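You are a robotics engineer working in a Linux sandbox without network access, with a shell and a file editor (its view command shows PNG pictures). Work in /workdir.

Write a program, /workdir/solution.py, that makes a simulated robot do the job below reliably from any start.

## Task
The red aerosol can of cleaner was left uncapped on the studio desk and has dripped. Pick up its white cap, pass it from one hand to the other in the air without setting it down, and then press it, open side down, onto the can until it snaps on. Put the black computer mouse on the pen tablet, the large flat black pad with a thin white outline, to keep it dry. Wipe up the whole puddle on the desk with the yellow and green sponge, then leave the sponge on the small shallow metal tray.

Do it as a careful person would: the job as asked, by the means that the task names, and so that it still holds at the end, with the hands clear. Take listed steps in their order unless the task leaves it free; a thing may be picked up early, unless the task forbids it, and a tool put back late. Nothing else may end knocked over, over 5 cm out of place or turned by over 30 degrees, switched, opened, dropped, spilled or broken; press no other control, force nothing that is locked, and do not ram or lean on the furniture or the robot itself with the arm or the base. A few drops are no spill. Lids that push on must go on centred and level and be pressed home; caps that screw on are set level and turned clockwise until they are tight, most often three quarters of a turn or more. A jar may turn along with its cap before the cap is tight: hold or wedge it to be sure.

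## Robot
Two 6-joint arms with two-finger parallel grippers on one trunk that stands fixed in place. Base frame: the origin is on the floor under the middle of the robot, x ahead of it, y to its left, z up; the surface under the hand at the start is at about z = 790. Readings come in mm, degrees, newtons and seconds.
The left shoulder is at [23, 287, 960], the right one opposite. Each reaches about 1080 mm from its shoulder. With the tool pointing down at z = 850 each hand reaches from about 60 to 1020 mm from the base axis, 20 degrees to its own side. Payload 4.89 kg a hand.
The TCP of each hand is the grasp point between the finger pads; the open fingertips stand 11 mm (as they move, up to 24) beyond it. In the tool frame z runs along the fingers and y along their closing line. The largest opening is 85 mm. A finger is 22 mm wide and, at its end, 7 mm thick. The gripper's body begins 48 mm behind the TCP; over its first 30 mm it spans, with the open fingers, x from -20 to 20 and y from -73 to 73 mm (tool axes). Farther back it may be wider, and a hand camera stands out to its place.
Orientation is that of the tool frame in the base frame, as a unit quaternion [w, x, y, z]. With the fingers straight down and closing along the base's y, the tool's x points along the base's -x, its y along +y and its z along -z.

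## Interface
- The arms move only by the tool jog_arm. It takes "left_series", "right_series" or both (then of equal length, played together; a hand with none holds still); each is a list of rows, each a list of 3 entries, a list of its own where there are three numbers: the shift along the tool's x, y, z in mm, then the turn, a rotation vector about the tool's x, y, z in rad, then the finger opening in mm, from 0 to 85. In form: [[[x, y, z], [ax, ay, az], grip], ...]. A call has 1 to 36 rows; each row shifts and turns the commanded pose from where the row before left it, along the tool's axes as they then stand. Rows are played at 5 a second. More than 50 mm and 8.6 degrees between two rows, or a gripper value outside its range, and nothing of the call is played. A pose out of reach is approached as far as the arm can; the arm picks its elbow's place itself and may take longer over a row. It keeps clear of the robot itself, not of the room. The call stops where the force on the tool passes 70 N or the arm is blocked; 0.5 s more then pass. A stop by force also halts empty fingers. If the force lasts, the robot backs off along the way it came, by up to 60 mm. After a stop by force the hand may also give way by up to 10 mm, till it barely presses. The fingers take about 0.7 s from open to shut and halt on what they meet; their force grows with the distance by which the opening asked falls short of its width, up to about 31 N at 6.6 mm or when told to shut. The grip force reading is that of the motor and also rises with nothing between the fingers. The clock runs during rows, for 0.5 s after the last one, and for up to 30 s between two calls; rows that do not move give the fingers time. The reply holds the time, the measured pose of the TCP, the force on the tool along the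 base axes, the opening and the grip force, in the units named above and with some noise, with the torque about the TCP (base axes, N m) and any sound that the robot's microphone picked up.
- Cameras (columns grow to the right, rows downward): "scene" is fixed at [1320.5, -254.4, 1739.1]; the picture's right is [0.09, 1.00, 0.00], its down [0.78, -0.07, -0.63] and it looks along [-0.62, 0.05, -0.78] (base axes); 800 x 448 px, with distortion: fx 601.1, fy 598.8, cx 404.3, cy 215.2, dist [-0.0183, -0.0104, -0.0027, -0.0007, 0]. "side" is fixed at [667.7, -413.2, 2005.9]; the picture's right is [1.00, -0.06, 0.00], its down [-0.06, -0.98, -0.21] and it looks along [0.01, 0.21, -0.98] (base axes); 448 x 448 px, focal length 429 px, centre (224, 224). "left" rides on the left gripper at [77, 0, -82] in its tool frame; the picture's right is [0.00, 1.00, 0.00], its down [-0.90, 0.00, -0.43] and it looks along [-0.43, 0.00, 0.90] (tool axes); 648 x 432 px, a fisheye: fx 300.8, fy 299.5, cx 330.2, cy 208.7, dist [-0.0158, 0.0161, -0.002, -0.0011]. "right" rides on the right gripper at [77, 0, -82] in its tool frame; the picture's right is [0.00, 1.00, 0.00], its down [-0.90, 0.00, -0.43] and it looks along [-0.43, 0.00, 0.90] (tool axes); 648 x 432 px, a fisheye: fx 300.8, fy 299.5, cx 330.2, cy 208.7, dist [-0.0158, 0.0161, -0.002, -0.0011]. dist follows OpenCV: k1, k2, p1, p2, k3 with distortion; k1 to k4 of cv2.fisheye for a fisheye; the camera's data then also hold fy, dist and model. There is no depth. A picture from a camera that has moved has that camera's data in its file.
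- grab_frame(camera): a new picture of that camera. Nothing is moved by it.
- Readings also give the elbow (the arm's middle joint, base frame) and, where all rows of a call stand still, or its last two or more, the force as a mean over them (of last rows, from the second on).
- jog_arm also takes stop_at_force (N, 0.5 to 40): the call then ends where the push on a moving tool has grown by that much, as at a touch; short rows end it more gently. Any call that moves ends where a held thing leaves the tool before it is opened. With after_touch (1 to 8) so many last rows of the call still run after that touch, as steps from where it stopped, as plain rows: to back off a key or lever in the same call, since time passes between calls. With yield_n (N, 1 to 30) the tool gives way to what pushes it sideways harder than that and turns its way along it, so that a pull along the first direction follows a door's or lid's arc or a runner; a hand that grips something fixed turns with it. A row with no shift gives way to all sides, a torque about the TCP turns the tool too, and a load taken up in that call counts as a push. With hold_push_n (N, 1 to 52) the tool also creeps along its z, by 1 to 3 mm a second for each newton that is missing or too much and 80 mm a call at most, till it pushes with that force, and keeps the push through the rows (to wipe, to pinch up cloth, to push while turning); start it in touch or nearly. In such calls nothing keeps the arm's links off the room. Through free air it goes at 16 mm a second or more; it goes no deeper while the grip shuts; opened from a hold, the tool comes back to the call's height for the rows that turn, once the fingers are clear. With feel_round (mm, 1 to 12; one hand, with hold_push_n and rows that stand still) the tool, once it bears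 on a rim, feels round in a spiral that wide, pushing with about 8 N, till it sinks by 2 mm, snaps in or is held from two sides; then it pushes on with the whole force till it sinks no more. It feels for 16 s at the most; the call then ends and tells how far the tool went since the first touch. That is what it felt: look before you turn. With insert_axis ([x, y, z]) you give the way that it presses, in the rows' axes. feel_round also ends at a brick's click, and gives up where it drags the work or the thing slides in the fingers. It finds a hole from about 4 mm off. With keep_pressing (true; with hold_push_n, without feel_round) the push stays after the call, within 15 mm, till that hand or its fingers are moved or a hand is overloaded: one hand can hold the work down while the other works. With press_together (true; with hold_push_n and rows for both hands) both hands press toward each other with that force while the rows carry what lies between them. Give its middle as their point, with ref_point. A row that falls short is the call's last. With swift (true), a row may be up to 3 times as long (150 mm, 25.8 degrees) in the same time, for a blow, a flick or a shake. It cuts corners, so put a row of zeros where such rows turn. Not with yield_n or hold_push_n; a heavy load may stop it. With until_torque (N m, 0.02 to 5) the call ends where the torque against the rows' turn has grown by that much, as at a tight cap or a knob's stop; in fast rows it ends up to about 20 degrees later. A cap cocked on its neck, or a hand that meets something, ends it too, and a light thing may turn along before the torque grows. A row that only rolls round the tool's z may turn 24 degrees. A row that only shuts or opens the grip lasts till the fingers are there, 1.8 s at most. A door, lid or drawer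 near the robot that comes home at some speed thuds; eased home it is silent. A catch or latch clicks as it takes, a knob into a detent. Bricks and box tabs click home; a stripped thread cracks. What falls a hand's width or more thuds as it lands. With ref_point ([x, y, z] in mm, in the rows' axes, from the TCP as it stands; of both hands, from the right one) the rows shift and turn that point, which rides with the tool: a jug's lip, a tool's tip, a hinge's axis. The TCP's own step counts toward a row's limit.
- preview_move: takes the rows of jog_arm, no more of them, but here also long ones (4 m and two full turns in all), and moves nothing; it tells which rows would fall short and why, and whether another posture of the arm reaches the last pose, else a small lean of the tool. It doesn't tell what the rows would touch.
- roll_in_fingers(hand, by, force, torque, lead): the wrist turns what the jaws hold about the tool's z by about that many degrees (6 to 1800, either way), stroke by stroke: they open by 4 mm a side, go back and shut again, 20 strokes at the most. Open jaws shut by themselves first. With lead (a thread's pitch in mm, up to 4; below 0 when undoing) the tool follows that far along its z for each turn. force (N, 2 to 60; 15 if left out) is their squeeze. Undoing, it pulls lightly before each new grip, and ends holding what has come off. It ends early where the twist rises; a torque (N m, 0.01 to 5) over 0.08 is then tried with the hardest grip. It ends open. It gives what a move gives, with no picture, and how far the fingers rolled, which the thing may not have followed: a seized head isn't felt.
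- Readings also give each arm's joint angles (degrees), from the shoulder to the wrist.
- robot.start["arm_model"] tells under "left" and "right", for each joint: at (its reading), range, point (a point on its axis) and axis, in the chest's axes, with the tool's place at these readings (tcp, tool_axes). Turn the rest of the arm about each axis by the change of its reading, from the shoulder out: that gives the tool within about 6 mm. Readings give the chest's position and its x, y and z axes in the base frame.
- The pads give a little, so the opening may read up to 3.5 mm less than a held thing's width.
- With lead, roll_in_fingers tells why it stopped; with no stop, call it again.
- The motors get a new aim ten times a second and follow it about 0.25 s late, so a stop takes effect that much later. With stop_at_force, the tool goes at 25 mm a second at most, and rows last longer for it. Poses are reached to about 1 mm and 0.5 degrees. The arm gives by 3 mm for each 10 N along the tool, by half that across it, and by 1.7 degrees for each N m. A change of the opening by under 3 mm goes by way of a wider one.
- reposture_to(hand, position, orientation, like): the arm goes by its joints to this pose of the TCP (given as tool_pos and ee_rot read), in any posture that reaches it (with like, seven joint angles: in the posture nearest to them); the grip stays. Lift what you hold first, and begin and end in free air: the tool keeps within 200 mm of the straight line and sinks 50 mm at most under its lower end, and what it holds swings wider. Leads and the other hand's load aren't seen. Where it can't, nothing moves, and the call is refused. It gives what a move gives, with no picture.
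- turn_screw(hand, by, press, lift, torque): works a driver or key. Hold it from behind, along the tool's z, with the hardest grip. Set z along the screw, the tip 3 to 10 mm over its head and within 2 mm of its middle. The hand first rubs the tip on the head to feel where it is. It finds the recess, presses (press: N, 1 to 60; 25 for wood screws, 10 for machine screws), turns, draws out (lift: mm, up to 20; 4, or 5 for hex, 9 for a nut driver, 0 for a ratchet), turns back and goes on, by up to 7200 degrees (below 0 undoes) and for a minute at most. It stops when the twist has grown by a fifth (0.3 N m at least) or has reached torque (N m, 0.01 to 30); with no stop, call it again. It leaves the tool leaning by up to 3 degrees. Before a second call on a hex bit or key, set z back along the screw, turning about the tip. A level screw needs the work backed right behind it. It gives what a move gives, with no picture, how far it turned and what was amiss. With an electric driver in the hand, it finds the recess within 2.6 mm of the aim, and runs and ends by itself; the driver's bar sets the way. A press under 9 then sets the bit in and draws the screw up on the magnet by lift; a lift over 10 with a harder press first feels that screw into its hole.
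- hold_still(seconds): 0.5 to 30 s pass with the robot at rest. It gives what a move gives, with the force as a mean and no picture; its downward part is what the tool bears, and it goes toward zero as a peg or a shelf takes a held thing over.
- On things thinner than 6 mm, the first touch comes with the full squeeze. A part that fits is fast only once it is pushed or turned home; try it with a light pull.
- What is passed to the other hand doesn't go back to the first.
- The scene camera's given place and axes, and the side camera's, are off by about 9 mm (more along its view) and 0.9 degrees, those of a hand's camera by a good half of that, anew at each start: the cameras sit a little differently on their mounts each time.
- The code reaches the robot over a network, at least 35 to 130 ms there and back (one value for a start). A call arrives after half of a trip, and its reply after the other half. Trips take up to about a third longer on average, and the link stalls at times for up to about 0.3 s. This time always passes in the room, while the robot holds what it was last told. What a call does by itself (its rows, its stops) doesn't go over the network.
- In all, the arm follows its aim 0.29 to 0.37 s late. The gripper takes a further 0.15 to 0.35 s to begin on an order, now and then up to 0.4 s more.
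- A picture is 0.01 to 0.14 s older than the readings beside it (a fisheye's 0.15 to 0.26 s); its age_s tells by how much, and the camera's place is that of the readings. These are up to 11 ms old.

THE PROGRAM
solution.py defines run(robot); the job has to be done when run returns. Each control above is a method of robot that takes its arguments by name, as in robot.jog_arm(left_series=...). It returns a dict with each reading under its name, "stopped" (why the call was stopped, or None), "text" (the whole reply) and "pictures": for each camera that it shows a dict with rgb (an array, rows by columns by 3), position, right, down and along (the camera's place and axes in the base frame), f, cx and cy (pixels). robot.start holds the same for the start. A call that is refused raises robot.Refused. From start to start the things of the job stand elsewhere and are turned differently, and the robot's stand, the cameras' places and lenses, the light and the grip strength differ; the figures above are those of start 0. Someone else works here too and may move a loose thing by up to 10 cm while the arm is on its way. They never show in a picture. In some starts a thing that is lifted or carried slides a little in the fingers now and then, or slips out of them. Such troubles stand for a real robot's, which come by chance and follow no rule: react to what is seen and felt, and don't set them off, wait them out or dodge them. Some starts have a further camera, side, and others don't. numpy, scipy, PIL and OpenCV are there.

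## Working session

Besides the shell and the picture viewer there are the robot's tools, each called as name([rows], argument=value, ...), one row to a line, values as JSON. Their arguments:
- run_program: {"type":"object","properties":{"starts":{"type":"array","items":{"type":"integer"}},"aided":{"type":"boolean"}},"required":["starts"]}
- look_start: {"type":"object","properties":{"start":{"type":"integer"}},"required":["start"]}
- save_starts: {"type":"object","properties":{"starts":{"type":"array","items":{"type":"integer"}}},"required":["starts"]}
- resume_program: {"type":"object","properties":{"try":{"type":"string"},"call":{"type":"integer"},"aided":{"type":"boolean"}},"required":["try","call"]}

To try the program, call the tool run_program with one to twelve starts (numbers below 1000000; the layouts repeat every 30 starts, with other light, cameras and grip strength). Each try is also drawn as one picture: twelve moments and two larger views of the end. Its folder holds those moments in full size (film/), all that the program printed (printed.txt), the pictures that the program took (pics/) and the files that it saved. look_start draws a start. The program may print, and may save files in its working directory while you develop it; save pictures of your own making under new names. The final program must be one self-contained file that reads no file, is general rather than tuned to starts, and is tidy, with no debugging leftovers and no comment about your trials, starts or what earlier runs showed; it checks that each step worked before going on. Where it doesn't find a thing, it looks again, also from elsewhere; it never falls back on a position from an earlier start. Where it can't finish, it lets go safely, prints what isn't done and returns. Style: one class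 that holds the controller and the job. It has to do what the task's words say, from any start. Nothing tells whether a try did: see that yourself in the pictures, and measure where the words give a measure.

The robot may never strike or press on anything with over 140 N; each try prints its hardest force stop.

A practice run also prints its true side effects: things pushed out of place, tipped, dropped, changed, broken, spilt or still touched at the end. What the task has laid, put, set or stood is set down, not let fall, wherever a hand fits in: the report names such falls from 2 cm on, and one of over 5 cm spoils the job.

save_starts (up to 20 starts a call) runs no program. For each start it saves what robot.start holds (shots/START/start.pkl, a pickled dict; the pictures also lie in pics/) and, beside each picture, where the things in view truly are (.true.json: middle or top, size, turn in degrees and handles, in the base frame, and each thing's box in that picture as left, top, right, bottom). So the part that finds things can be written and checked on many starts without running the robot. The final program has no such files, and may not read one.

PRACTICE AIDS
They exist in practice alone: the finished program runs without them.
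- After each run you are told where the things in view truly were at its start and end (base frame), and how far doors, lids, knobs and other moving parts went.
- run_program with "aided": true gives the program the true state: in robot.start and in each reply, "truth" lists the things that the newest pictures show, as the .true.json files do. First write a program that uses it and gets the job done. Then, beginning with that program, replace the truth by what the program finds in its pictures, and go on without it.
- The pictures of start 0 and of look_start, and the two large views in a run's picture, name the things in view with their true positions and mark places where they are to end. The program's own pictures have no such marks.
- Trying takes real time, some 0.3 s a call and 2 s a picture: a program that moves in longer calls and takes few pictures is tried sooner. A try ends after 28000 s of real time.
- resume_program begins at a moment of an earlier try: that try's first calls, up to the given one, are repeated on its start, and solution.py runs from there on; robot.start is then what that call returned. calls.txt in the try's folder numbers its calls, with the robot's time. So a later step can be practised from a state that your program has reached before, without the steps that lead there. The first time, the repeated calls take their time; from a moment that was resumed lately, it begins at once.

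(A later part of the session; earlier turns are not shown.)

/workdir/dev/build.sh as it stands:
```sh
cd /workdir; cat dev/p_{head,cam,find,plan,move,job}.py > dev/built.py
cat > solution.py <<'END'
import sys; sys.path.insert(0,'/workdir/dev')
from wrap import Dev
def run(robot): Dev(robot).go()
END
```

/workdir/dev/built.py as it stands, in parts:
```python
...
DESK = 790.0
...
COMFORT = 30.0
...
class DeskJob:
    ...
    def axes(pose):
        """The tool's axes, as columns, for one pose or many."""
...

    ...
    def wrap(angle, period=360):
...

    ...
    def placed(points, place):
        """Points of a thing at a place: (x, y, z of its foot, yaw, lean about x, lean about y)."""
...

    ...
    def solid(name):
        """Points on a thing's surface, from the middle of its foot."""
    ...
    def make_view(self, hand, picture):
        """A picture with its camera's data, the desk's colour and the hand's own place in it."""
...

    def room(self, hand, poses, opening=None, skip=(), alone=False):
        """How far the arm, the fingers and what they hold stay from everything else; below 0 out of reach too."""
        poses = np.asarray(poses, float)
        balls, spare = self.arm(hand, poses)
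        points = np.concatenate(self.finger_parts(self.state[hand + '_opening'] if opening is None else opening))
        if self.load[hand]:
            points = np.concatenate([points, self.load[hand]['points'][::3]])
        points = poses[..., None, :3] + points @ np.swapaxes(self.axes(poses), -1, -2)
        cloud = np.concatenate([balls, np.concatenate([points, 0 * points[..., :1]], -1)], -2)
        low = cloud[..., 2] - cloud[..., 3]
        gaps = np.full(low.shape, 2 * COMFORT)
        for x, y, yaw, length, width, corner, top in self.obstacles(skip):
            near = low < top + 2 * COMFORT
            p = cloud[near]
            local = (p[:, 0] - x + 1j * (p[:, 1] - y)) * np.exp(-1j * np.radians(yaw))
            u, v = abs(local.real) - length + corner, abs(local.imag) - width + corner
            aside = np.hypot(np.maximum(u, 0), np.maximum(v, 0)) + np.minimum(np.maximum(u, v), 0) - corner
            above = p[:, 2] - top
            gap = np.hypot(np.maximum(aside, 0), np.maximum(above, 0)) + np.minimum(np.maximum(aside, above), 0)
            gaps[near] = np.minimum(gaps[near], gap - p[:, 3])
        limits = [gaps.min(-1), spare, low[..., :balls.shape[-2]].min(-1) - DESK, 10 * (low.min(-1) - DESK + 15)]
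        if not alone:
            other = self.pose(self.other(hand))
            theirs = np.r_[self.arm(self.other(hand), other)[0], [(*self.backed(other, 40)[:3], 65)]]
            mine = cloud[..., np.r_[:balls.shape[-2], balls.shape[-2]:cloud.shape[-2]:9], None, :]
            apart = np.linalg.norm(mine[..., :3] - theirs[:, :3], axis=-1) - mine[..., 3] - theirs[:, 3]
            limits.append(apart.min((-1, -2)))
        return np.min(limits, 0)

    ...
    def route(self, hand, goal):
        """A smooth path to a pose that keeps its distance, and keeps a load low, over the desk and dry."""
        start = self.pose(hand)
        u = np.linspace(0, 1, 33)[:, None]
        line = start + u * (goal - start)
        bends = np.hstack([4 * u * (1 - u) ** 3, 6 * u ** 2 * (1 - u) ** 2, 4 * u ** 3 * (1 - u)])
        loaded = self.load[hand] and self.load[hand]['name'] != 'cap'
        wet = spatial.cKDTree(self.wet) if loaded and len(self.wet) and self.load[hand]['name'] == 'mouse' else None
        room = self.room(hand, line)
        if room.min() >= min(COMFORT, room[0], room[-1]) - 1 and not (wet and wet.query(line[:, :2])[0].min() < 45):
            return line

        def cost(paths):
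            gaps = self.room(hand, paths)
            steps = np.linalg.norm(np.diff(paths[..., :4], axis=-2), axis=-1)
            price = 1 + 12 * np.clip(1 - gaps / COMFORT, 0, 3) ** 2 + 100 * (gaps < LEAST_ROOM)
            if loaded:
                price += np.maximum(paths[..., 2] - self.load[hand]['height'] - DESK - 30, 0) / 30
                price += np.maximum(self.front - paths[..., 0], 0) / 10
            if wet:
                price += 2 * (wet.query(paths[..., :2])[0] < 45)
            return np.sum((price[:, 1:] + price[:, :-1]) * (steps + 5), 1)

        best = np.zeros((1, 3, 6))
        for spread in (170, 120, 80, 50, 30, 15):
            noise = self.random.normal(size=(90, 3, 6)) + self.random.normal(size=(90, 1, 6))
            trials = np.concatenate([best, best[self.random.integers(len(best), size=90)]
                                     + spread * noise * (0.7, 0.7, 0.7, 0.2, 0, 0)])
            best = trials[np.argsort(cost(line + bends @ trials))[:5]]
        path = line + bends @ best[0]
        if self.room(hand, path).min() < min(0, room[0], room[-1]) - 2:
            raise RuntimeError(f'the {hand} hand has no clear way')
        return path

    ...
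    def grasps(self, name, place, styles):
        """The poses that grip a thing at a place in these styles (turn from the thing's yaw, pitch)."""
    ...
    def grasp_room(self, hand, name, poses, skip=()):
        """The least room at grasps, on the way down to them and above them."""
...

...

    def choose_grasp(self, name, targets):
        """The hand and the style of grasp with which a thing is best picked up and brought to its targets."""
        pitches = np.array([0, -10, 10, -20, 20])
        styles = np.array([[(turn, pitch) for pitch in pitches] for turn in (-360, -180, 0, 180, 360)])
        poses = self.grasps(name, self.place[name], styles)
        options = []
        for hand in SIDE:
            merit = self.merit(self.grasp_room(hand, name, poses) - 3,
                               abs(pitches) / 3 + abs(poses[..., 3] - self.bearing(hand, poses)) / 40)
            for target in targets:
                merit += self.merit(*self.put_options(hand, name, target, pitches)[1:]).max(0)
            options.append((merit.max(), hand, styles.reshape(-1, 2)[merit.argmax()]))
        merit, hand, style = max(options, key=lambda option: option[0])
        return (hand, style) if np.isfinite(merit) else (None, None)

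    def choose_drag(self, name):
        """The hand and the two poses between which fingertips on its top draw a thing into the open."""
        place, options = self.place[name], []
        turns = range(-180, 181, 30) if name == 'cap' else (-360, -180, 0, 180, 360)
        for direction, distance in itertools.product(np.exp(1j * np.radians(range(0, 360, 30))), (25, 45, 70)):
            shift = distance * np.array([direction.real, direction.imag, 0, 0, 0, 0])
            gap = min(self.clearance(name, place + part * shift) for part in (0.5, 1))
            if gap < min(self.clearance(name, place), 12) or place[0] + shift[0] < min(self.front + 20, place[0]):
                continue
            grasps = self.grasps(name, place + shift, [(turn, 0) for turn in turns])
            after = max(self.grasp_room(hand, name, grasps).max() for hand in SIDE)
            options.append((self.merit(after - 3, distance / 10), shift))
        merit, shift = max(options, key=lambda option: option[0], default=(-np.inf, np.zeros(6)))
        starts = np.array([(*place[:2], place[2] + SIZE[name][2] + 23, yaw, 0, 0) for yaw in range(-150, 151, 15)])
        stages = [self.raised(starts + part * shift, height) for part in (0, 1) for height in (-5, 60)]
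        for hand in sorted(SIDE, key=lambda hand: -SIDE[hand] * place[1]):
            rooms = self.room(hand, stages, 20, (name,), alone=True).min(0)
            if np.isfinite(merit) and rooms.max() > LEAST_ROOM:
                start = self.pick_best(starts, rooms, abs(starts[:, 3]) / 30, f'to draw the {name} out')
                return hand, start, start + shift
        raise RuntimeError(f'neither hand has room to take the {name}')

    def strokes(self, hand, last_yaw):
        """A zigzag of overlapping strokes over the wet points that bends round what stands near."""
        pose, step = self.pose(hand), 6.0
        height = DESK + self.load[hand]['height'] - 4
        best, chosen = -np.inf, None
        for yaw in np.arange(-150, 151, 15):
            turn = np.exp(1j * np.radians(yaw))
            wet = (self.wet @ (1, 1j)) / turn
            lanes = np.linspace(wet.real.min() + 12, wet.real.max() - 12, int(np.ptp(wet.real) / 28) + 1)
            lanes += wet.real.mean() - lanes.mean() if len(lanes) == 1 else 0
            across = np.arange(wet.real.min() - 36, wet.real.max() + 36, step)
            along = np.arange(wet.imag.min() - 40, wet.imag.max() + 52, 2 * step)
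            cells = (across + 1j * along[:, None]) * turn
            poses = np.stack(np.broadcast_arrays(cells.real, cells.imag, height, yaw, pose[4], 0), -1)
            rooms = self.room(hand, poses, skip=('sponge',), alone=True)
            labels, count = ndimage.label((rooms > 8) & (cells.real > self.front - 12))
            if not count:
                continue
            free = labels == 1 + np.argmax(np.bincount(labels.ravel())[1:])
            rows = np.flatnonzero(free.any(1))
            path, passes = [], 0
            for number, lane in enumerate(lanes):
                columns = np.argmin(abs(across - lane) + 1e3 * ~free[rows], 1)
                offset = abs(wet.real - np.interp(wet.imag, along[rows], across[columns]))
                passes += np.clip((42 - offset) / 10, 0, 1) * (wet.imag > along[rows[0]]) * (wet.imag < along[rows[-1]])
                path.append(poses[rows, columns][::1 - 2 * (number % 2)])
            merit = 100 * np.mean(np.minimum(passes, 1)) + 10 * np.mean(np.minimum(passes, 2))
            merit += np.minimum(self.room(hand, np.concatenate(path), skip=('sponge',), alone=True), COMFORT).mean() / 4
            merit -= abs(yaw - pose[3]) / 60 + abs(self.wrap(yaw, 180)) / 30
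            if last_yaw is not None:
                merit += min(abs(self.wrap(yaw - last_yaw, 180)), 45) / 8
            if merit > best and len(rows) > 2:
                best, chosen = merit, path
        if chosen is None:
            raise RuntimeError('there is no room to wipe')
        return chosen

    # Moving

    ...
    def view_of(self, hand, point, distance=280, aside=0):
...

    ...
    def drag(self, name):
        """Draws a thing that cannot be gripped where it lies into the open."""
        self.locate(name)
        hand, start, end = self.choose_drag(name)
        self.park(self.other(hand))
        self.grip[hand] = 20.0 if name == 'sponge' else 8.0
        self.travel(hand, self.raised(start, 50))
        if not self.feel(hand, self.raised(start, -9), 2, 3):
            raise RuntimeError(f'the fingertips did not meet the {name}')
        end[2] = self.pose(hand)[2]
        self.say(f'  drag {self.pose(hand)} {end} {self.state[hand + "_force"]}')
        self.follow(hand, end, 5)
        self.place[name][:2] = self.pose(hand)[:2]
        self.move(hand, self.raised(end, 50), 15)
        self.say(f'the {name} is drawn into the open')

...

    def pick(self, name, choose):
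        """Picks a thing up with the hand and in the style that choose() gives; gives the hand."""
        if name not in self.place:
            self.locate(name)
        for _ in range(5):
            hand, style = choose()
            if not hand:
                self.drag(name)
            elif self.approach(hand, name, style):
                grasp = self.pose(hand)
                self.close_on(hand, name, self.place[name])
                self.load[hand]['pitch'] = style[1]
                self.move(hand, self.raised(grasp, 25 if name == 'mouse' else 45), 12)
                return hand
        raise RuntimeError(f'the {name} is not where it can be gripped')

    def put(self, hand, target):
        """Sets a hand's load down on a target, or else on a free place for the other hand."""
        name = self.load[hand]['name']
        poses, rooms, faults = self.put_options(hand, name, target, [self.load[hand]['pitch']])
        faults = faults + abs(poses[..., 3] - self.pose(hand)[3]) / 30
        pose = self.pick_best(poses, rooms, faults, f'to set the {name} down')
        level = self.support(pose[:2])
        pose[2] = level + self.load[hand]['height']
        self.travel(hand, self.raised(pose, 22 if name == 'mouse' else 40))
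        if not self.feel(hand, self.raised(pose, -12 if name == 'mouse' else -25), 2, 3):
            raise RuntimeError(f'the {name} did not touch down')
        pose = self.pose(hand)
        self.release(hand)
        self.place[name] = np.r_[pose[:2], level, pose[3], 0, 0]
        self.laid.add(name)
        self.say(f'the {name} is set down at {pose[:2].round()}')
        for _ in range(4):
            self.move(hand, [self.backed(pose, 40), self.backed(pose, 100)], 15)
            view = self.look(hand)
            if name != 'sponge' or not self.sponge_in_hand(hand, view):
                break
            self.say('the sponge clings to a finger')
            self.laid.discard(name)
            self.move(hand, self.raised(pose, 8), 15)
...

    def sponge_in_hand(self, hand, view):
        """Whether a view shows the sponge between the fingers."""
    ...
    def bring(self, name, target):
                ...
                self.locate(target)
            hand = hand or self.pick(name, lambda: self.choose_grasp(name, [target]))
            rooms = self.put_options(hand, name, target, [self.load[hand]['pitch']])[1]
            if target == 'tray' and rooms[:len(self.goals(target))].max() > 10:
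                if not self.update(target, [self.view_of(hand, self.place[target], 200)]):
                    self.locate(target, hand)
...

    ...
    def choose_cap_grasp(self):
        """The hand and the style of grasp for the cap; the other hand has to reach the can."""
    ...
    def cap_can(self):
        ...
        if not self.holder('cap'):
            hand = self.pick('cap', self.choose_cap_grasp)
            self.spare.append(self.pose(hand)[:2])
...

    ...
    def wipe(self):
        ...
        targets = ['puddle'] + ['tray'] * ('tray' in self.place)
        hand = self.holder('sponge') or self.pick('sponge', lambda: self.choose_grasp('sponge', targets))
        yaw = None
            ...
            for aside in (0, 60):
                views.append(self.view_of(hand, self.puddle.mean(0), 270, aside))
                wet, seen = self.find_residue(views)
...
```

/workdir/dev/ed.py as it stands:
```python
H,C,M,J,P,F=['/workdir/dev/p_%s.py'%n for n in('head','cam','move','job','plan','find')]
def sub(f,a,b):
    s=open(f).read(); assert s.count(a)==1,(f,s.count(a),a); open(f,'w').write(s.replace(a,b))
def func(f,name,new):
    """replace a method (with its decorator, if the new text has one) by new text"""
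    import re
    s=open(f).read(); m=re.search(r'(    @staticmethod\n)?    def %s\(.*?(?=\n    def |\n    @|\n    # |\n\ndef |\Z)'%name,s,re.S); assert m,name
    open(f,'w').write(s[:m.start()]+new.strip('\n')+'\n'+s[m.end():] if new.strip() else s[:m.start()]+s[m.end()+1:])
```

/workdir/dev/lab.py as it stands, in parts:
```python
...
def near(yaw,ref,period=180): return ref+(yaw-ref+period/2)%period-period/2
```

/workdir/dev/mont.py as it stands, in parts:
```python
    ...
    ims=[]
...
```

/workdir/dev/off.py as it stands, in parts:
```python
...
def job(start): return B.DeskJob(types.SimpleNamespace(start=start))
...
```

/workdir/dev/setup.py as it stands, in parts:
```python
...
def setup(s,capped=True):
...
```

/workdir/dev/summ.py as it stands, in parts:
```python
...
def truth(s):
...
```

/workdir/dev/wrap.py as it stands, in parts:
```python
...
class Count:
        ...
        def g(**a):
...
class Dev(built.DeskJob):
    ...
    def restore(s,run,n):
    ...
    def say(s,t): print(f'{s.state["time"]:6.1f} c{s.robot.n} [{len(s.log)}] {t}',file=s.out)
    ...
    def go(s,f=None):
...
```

View /workdir/dev/m1.png

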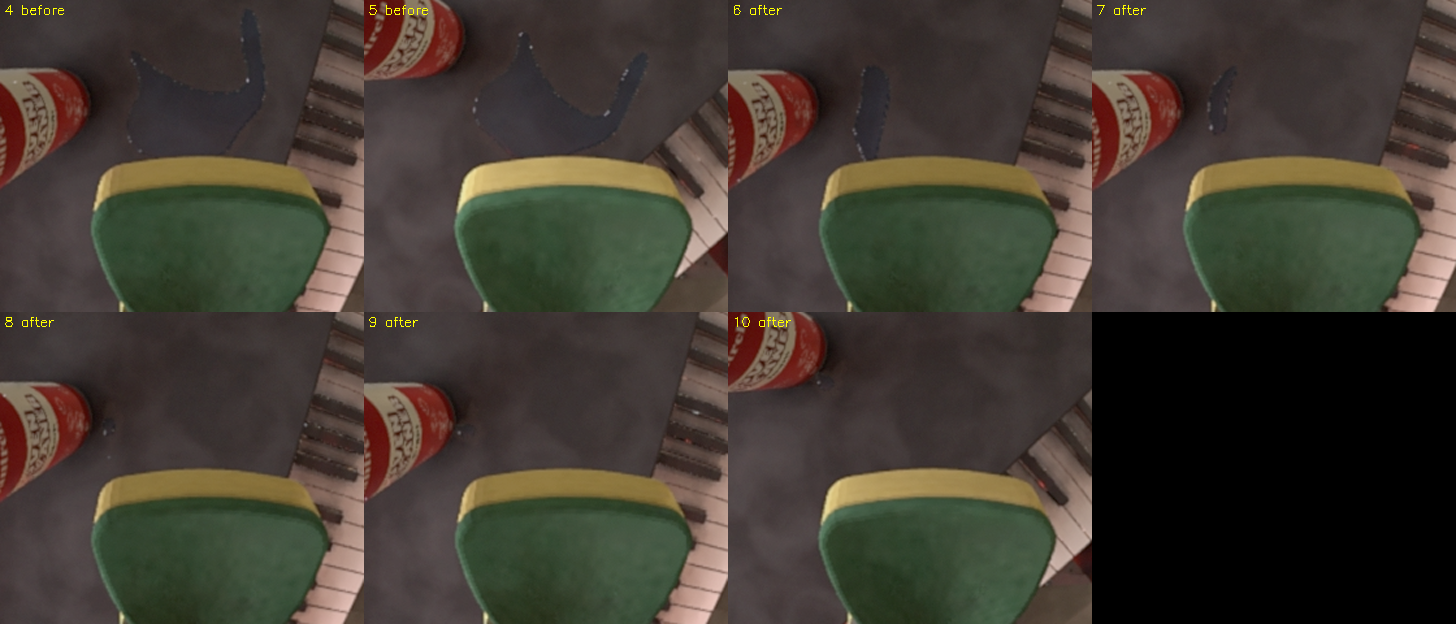

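```bash
cd /workdir; cat > dev/e1.py <<'E'
from ed import *
sub(P,"def room(self, hand, poses, opening=None, skip=(), alone=False):","def room(self, hand, poses, opening=None, skip=(), alone=False, lowest=-15):")
sub(P,"10 * (low.min(-1) - DESK + 15)]","10 * (low.min(-1) - DESK - lowest)]")
sub(P,"room = self.room(hand, line)","room = self.room(hand, line, lowest=15)")
sub(P,"gaps = self.room(hand, paths)","gaps = self.room(hand, paths, lowest=15)")
sub(P,"if self.room(hand, path).min() <","if self.room(hand, path, lowest=10).min() <")
func(P,'strokes','''
    def strokes(self, hand, last_yaw):
        """Overlapping lanes over the wet points, the outer ones first, that bend round what stands near."""
        pose, load, step = self.pose(hand), self.load[hand], 6.0
        best, chosen = -np.inf, None
        for yaw, lean in itertools.product(np.arange(-150, 151, 15), (0, -12, 12)):
            turn = np.exp(1j * np.radians(yaw))
            wet = (self.wet @ (1, 1j)) / turn
            across = np.arange(wet.real.min() - 42, wet.real.max() + 42, step)
            along = np.arange(wet.imag.min() - 46, wet.imag.max() + 58, 2 * step)
            cells = (across + 1j * along[:, None]) * turn
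            poses = np.stack(np.broadcast_arrays(cells.real, cells.imag, DESK + load['height'] - 4, yaw,
                                                 load['pitch'] + lean, 0), -1)
            rooms = self.room(hand, poses, alone=True, lowest=-30)
            labels, count = ndimage.label((rooms > 8) & (cells.real > self.front - 12))
            free = labels == 1 + np.argmax(np.bincount(labels.ravel(), minlength=2)[1:])
            rows = np.flatnonzero(free.any(1))
            if len(rows) < 3:
                continue
            half = max(np.ptp(wet.real) / 2 - 18, 0)
            lanes, passes = [], 0
            for lane in (wet.real.min() + wet.real.max()) / 2 + np.linspace(-half, half, int(half / 14) + 2):
                columns = np.argmin(abs(across - lane) + 1e3 * ~free[rows], 1)
                offset = abs(wet.real - np.interp(wet.imag, along[rows], across[columns]))
                passes += np.clip((46 - offset) / 16, 0, 1) * (wet.imag > along[rows[0]]) * (wet.imag < along[rows[-1]])
                lanes.append((poses[rows, columns], np.minimum(rooms[rows, columns], COMFORT).mean()))
            lanes = sorted([lanes[0], lanes[-1]], key=lambda lane: lane[1]) + lanes[1:-1]
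            merit = 300 * np.mean(np.minimum(passes, 1)) + 10 * np.mean(np.minimum(passes, 2))
            merit += np.mean([room for _, room in lanes]) / 4
            merit -= abs(yaw - pose[3]) / 60 + abs(self.wrap(yaw, 180)) / 30 + abs(lean) / 8
            if last_yaw is not None:
                merit += min(abs(self.wrap(yaw - last_yaw, 180)), 45) / 8
            if merit > best:
                best, chosen = merit, [lane[::1 - 2 * (number % 2)] for number, (lane, _) in enumerate(lanes)]
        if chosen is None:
            raise RuntimeError('there is no room to wipe')
        return chosen
''')
sub(P,"def choose_grasp(self, name, targets):","def choose_grasp(self, name, targets, margin):")
sub(P,"self.grasp_room(hand, name, poses) - 3,","self.grasp_room(hand, name, poses) - margin,")
sub(P,"self.merit(after - 3, distance / 10)","self.merit(after - 10, distance / 10)")
sub(P,"""                return hand, start, start + shift
        raise RuntimeError(f'neither hand has room to take the {name}')
""","""                return hand, start, start + shift
        return None, None, None
""")
sub(J,"""        hand, start, end = self.choose_drag(name)
""","""        hand, start, end = self.choose_drag(name)
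        if not hand:
            return
""")
sub(J,"def pick(self, name, choose):","def pick(self, name, targets=()):")
sub(J,'''"""Picks a thing up with the hand and in the style that choose() gives; gives the hand."""''','''"""Picks a thing up with the hand that suits its targets; gives that hand."""''')
sub(J,"""        for _ in range(5):
            hand, style = choose()
""","""        for margin in (9 if name == 'sponge' else 1, 1, 1, 0, 0):
            hand, style = self.choose_cap_grasp() if name == 'cap' else self.choose_grasp(name, targets, margin)
""")
sub(J,"self.pick(name, lambda: self.choose_grasp(name, [target]))","self.pick(name, [target])")
sub(J,"self.pick('cap', self.choose_cap_grasp)","self.pick('cap')")
sub(J,"self.pick('sponge', lambda: self.choose_grasp('sponge', targets))","self.pick('sponge', targets)")
sub(J,"self.view_of(hand, self.place[target], 200)","self.view_of(hand, self.place[target], 245)")
sub(J,"self.puddle.mean(0), 270, aside","self.puddle.mean(0), 300, aside")
sub(J,"""        self.say(f'the {name} is set down at {pose[:2].round()}')
        for _ in range(4):
""","""        self.say(f'the {name} is set down at {pose[:2].round()}')
        self.withdraw(hand, name, pose)

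    def withdraw(self, hand, name, pose):
        \"\"\"Lifts the open hand off a thing and looks where that lies.\"\"\"
        for _ in range(4):
""")
E
python dev/e1.py; bash dev/build.sh; cat > dev/t.py <<'E'
from setup import *
for s in (26,14,0,5,17):
  for h in ('left','right'):
    j,o=setup(s); t=time.time(); del j.place['mouse']; p=j.place.pop('sponge'); g=j.grasps('sponge',p,(0,0))
    j.state[h+'_opening']=39
    j.load[h]=dict(name='sponge',height=g[2]-790,pitch=0,points=(j.placed(j.solid('sponge'),p)-g[:3])@j.axes(g))
    L=j.strokes(h,None); print(s,h,round(time.time()-t,1),[ (l[0][:2].round(),l[:,0].min().round(),l[:,0].max().round()) for l in L],L[0][0][3:])
E
python dev/t.py
cat > solution.py <<'E'
import sys,pickle; sys.path.insert(0,'/workdir/dev')
from wrap import Dev,np,built
def run(robot):
    j=Dev(robot).restore('012_start1',118)
    def f():
        p=j.pose('left'); j.place['sponge']=np.r_[p[:2],790,p[3],0,0]
        j.withdraw('left','sponge',p); j.say(str(j.truth['bench sponge']))
    j.go(f)
E
```

```text
26 left 7.0 [(array([646., -19.]), np.float64(582.0), np.float64(646.0)), (array([532., 175.]), np.float64(532.0), np.float64(588.0)), (array([605., -29.]), np.float64(549.0), np.float64(605.0)), (array([572., 185.]), np.float64(572.0), np.float64(628.0))] [15. 12.  0.]
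26 right 6.8 [(array([646., -19.]), np.float64(582.0), np.float64(646.0)), (array([532., 175.]), np.float64(532.0), np.float64(588.0)), (array([605., -29.]), np.float64(549.0), np.float64(605.0)), (array([572., 185.]), np.float64(572.0), np.float64(628.0))] [15. 12.  0.]
14 left 6.5 [(array([596., -19.]), np.float64(540.0), np.float64(596.0)), (array([482., 175.]), np.float64(482.0), np.float64(538.0)), (array([555., -29.]), np.float64(499.0), np.float64(555.0)), (array([522., 185.]), np.float64(522.0), np.float64(578.0))] [15.  0.  0.]
14 right 6.1 [(array([596., -19.]), np.float64(540.0), np.float64(596.0)), (array([482., 175.]), np.float64(482.0), np.float64(538.0)), (array([555., -29.]), np.float64(499.0), np.float64(555.0)), (array([522., 185.]), np.float64(522.0), np.float64(578.0))] [15.  0.  0.]
0 left 6.8 [(array([584., -69.]), np.float64(584.0), np.float64(640.0)), (array([698., 124.]), np.float64(642.0), np.float64(698.0)), (array([601., -73.]), np.float64(601.0), np.float64(657.0)), (array([680., 129.]), np.float64(624.0), np.float64(680.0))] [-15.   0.   0.]
0 right 6.7 [(array([584., -69.]), np.float64(584.0), np.float64(640.0)), (array([698., 124.]), np.float64(642.0), np.float64(698.0)), (array([601., -73.]), np.float64(601.0), np.float64(657.0)), (array([680., 129.]), np.float64(624.0), np.float64(680.0))] [-15.   0.   0.]
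5 left 6.7 [(array([642., -34.]), np.float64(642.0), np.float64(698.0)), (array([640., 190.]), np.float64(584.0), np.float64(640.0)), (array([601., -23.]), np.float64(601.0), np.float64(657.0)), (array([680., 179.]), np.float64(624.0), np.float64(680.0))] [-15.   0.   0.]
5 right 7.0 [(array([642., -34.]), np.float64(642.0), np.float64(698.0)), (array([640., 190.]), np.float64(584.0), np.float64(640.0)), (array([601., -23.]), np.float64(601.0), np.float64(657.0)), (array([680., 179.]), np.float64(624.0), np.float64(680.0))] [-15.   0.   0.]
17 left 6.5 [(array([534., -19.]), np.float64(534.0), np.float64(590.0)), (array([648., 174.]), np.float64(592.0), np.float64(648.0)), (array([551., -23.]), np.float64(551.0), np.float64(607.0)), (array([630., 179.]), np.float64(574.0), np.float64(630.0))] [-15.   0.   0.]
17 right 7.0 [(array([592., -34.]), np.float64(592.0), np.float64(648.0)), (array([590., 190.]), np.float64(534.0), np.float64(590.0)), (array([551., -23.]), np.float64(551.0), np.float64(607.0)), (array([630., 179.]), np.float64(574.0), np.float64(630.0))] [-15.   0.   0.]
```

resume_program(try="012_start1", call=118, aided=true)

```text
start 1: the program ran to its end; ended at 360 s after 2 calls; force stops 0; side effects: none; picture: runs/014_start1/film.png
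truly, at the start (base frame, mm): lid middle [630.0, -80.0, 816.0], turned -90.0 degrees; oven cleaner can middle [748.0, -89.0, 887.0], turned 5.0 degrees; computer mouse middle [777.0, 228.0, 811.0], turned -180.0 degrees; pen tablet middle [790.0, -390.0, 794.0], turned -87.0 degrees; bench sponge middle [783.0, 28.0, 806.0]; parts tray middle [612.0, -369.0, 797.0], turned 8.0 degrees; stage piano a sharp seven key middle [527.0, -279.0, 736.0], turned to -0.0 degrees (shut 0.0, open 3.0); stage piano g sharp seven key middle [527.0, -253.0, 736.0], turned to -0.0 degrees (shut 0.0, open 3.0); stage piano c eight key middle [500.0, -312.0, 728.0], turned to -0.0 degrees (shut 0.0, open 3.0); stage piano b seven key middle [490.0, -291.0, 728.0], turned to -0.0 degrees (shut 0.0, open 3.0); stage piano f sharp seven key middle [527.0, -227.0, 736.0], turned to -0.0 degrees (shut 0.0, open 3.0); stage piano a seven key middle [489.0, -266.0, 728.0], turned to -0.0 degrees (shut 0.0, open 3.0); stage piano g seven key middle [489.0, -240.0, 728.0], turned to -0.0 degrees (shut 0.0, open 3.0); stage piano d sharp seven key middle [527.0, -184.0, 736.0], turned to -0.0 degrees (shut 0.0, open 3.0); stage piano f seven key middle [490.0, -215.0, 728.0], turned to -0.0 degrees (shut 0.0, open 3.0); stage piano e seven key middle [491.0, -196.0, 728.0], turned to -0.0 degrees (shut 0.0, open 3.0)
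truly, at the end (base frame, mm): lid middle [748.0, -89.0, 980.0], turned -107.0 degrees; oven cleaner can middle [748.0, -89.0, 887.0], turned 5.0 degrees; computer mouse middle [795.0, -389.0, 819.0], turned 90.0 degrees; pen tablet middle [790.0, -390.0, 794.0], turned -87.0 degrees; bench sponge middle [608.0, -112.0, 806.0]; parts tray middle [612.0, -369.0, 797.0], turned 8.0 degrees; stage piano a sharp six key middle [527.0, -114.0, 736.0], turned to -0.0 degrees (shut 0.0, open 3.0); stage piano g sharp six key middle [527.0, -88.0, 736.0], turned to -0.0 degrees (shut 0.0, open 3.0); stage piano c sharp seven key middle [527.0, -156.0, 736.0], turned to -0.0 degrees (shut 0.0, open 3.0); stage piano f sharp six key middle [527.0, -61.0, 736.0], turned to -0.0 degrees (shut 0.0, open 3.0); stage piano d sharp seven key middle [527.0, -184.0, 736.0], turned to -0.0 degrees (shut 0.0, open 3.0); stage piano d sharp six key middle [527.0, -19.0, 736.0], turned to -0.0 degrees (shut 0.0, open 3.0); stage piano b six key middle [490.0, -126.0, 728.0], turned to -0.0 degrees (shut 0.0, open 3.0); stage piano a six key middle [489.0, -100.0, 728.0], turned to -0.0 degrees (shut 0.0, open 3.0); stage piano c seven key middle [491.0, -145.0, 728.0], turned to -0.0 degrees (shut 0.0, open 3.0); stage piano g six key middle [489.0, -75.0, 728.0], turned to -0.0 degrees (shut 0.0, open 3.0)
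truly, parts that move: stage piano a sharp seven key turns from 0 (shut) to 3 (open) degrees: -0 at the start, -0 to -0 on the way, -0 at the end; stage piano g sharp seven key turns from 0 (shut) to 3 (open) degrees: -0 at the start, -0 to -0 on the way, -0 at the end; stage piano c eight key turns from 0 (shut) to 3 (open) degrees: -0 at the start, -0 to -0 on the way, -0 at the end; stage piano b seven key turns from 0 (shut) to 3 (open) degrees: -0 at the start, -0 to -0 on the way, -0 at the end; stage piano f sharp seven key turns from 0 (shut) to 3 (open) degrees: -0 at the start, -0 to -0 on the way, -0 at the end; stage piano a seven key turns from 0 (shut) to 3 (open) degrees: -0 at the start, -0 to -0 on the way, -0 at the end; stage piano g seven key turns from 0 (shut) to 3 (open) degrees: -0 at the start, -0 to -0 on the way, -0 at the end; stage piano d sharp seven key turns from 0 (shut) to 3 (open) degrees: -0 at the start, -0 to -0 on the way, -0 at the end
```

```bash
cd /workdir; cat runs/014_start1/out.txt | cut -c1-150; cat > dev/e1.py <<'E'
from ed import *
sub(P,"""            if merit > best:
                best, chosen = merit, [lane[::1 - 2 * (number % 2)] for number, (lane, _) in enumerate(lanes)]
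""","""            lanes = [lane[::1 - 2 * (number % 2)] for number, (lane, _) in enumerate(lanes)]
            path = np.concatenate(lanes)
            if merit > best and self.room(hand, np.linspace(path[:-1], path[1:], 6), alone=True, lowest=-30).min() > 4:
                best, chosen = merit, lanes
""")
E
python dev/e1.py; bash dev/build.sh; cat > dev/t.py <<'E'
from off import *
L=pickle.load(open('/workdir/runs/012_start1/log.pkl','rb'))
for i in (31,32,33):
    e=L[i]; j=job(e['r']); j.mount=e['mount']; j.sponge_in_hand('left',j.make_view('left',e['pic']))
E
python dev/t.py
```

```text
 360.0 c120 [1]   in hand 0.00
 360.0 c120 [1]   find sponge [ 607.  -111.9  790.    -0.4    0.     0. ] 0.85@607,-111 0.85@607,-111 0.85@607,-111
 360.0 c120 [1] {'name': 'bench sponge', 'centre': [608.0, -112.0, 806.0], 'corners': [[653.0, -143.0, 819.0], [653.0, -83.0, 819.0], [563.0, -82.0, 8
 360.0 c120 [1] real 7 {'left': array([-1.6, -2.1, -5.2,  0.3, -0.2, -0.3]), 'right': array([-1.6,  3.4, -4.6,  0.3, -0.2,  0. ])}
 278.8 s:   in hand 0.00
 333.3 s:   in hand 1.00
 358.0 s:   in hand 1.00
```

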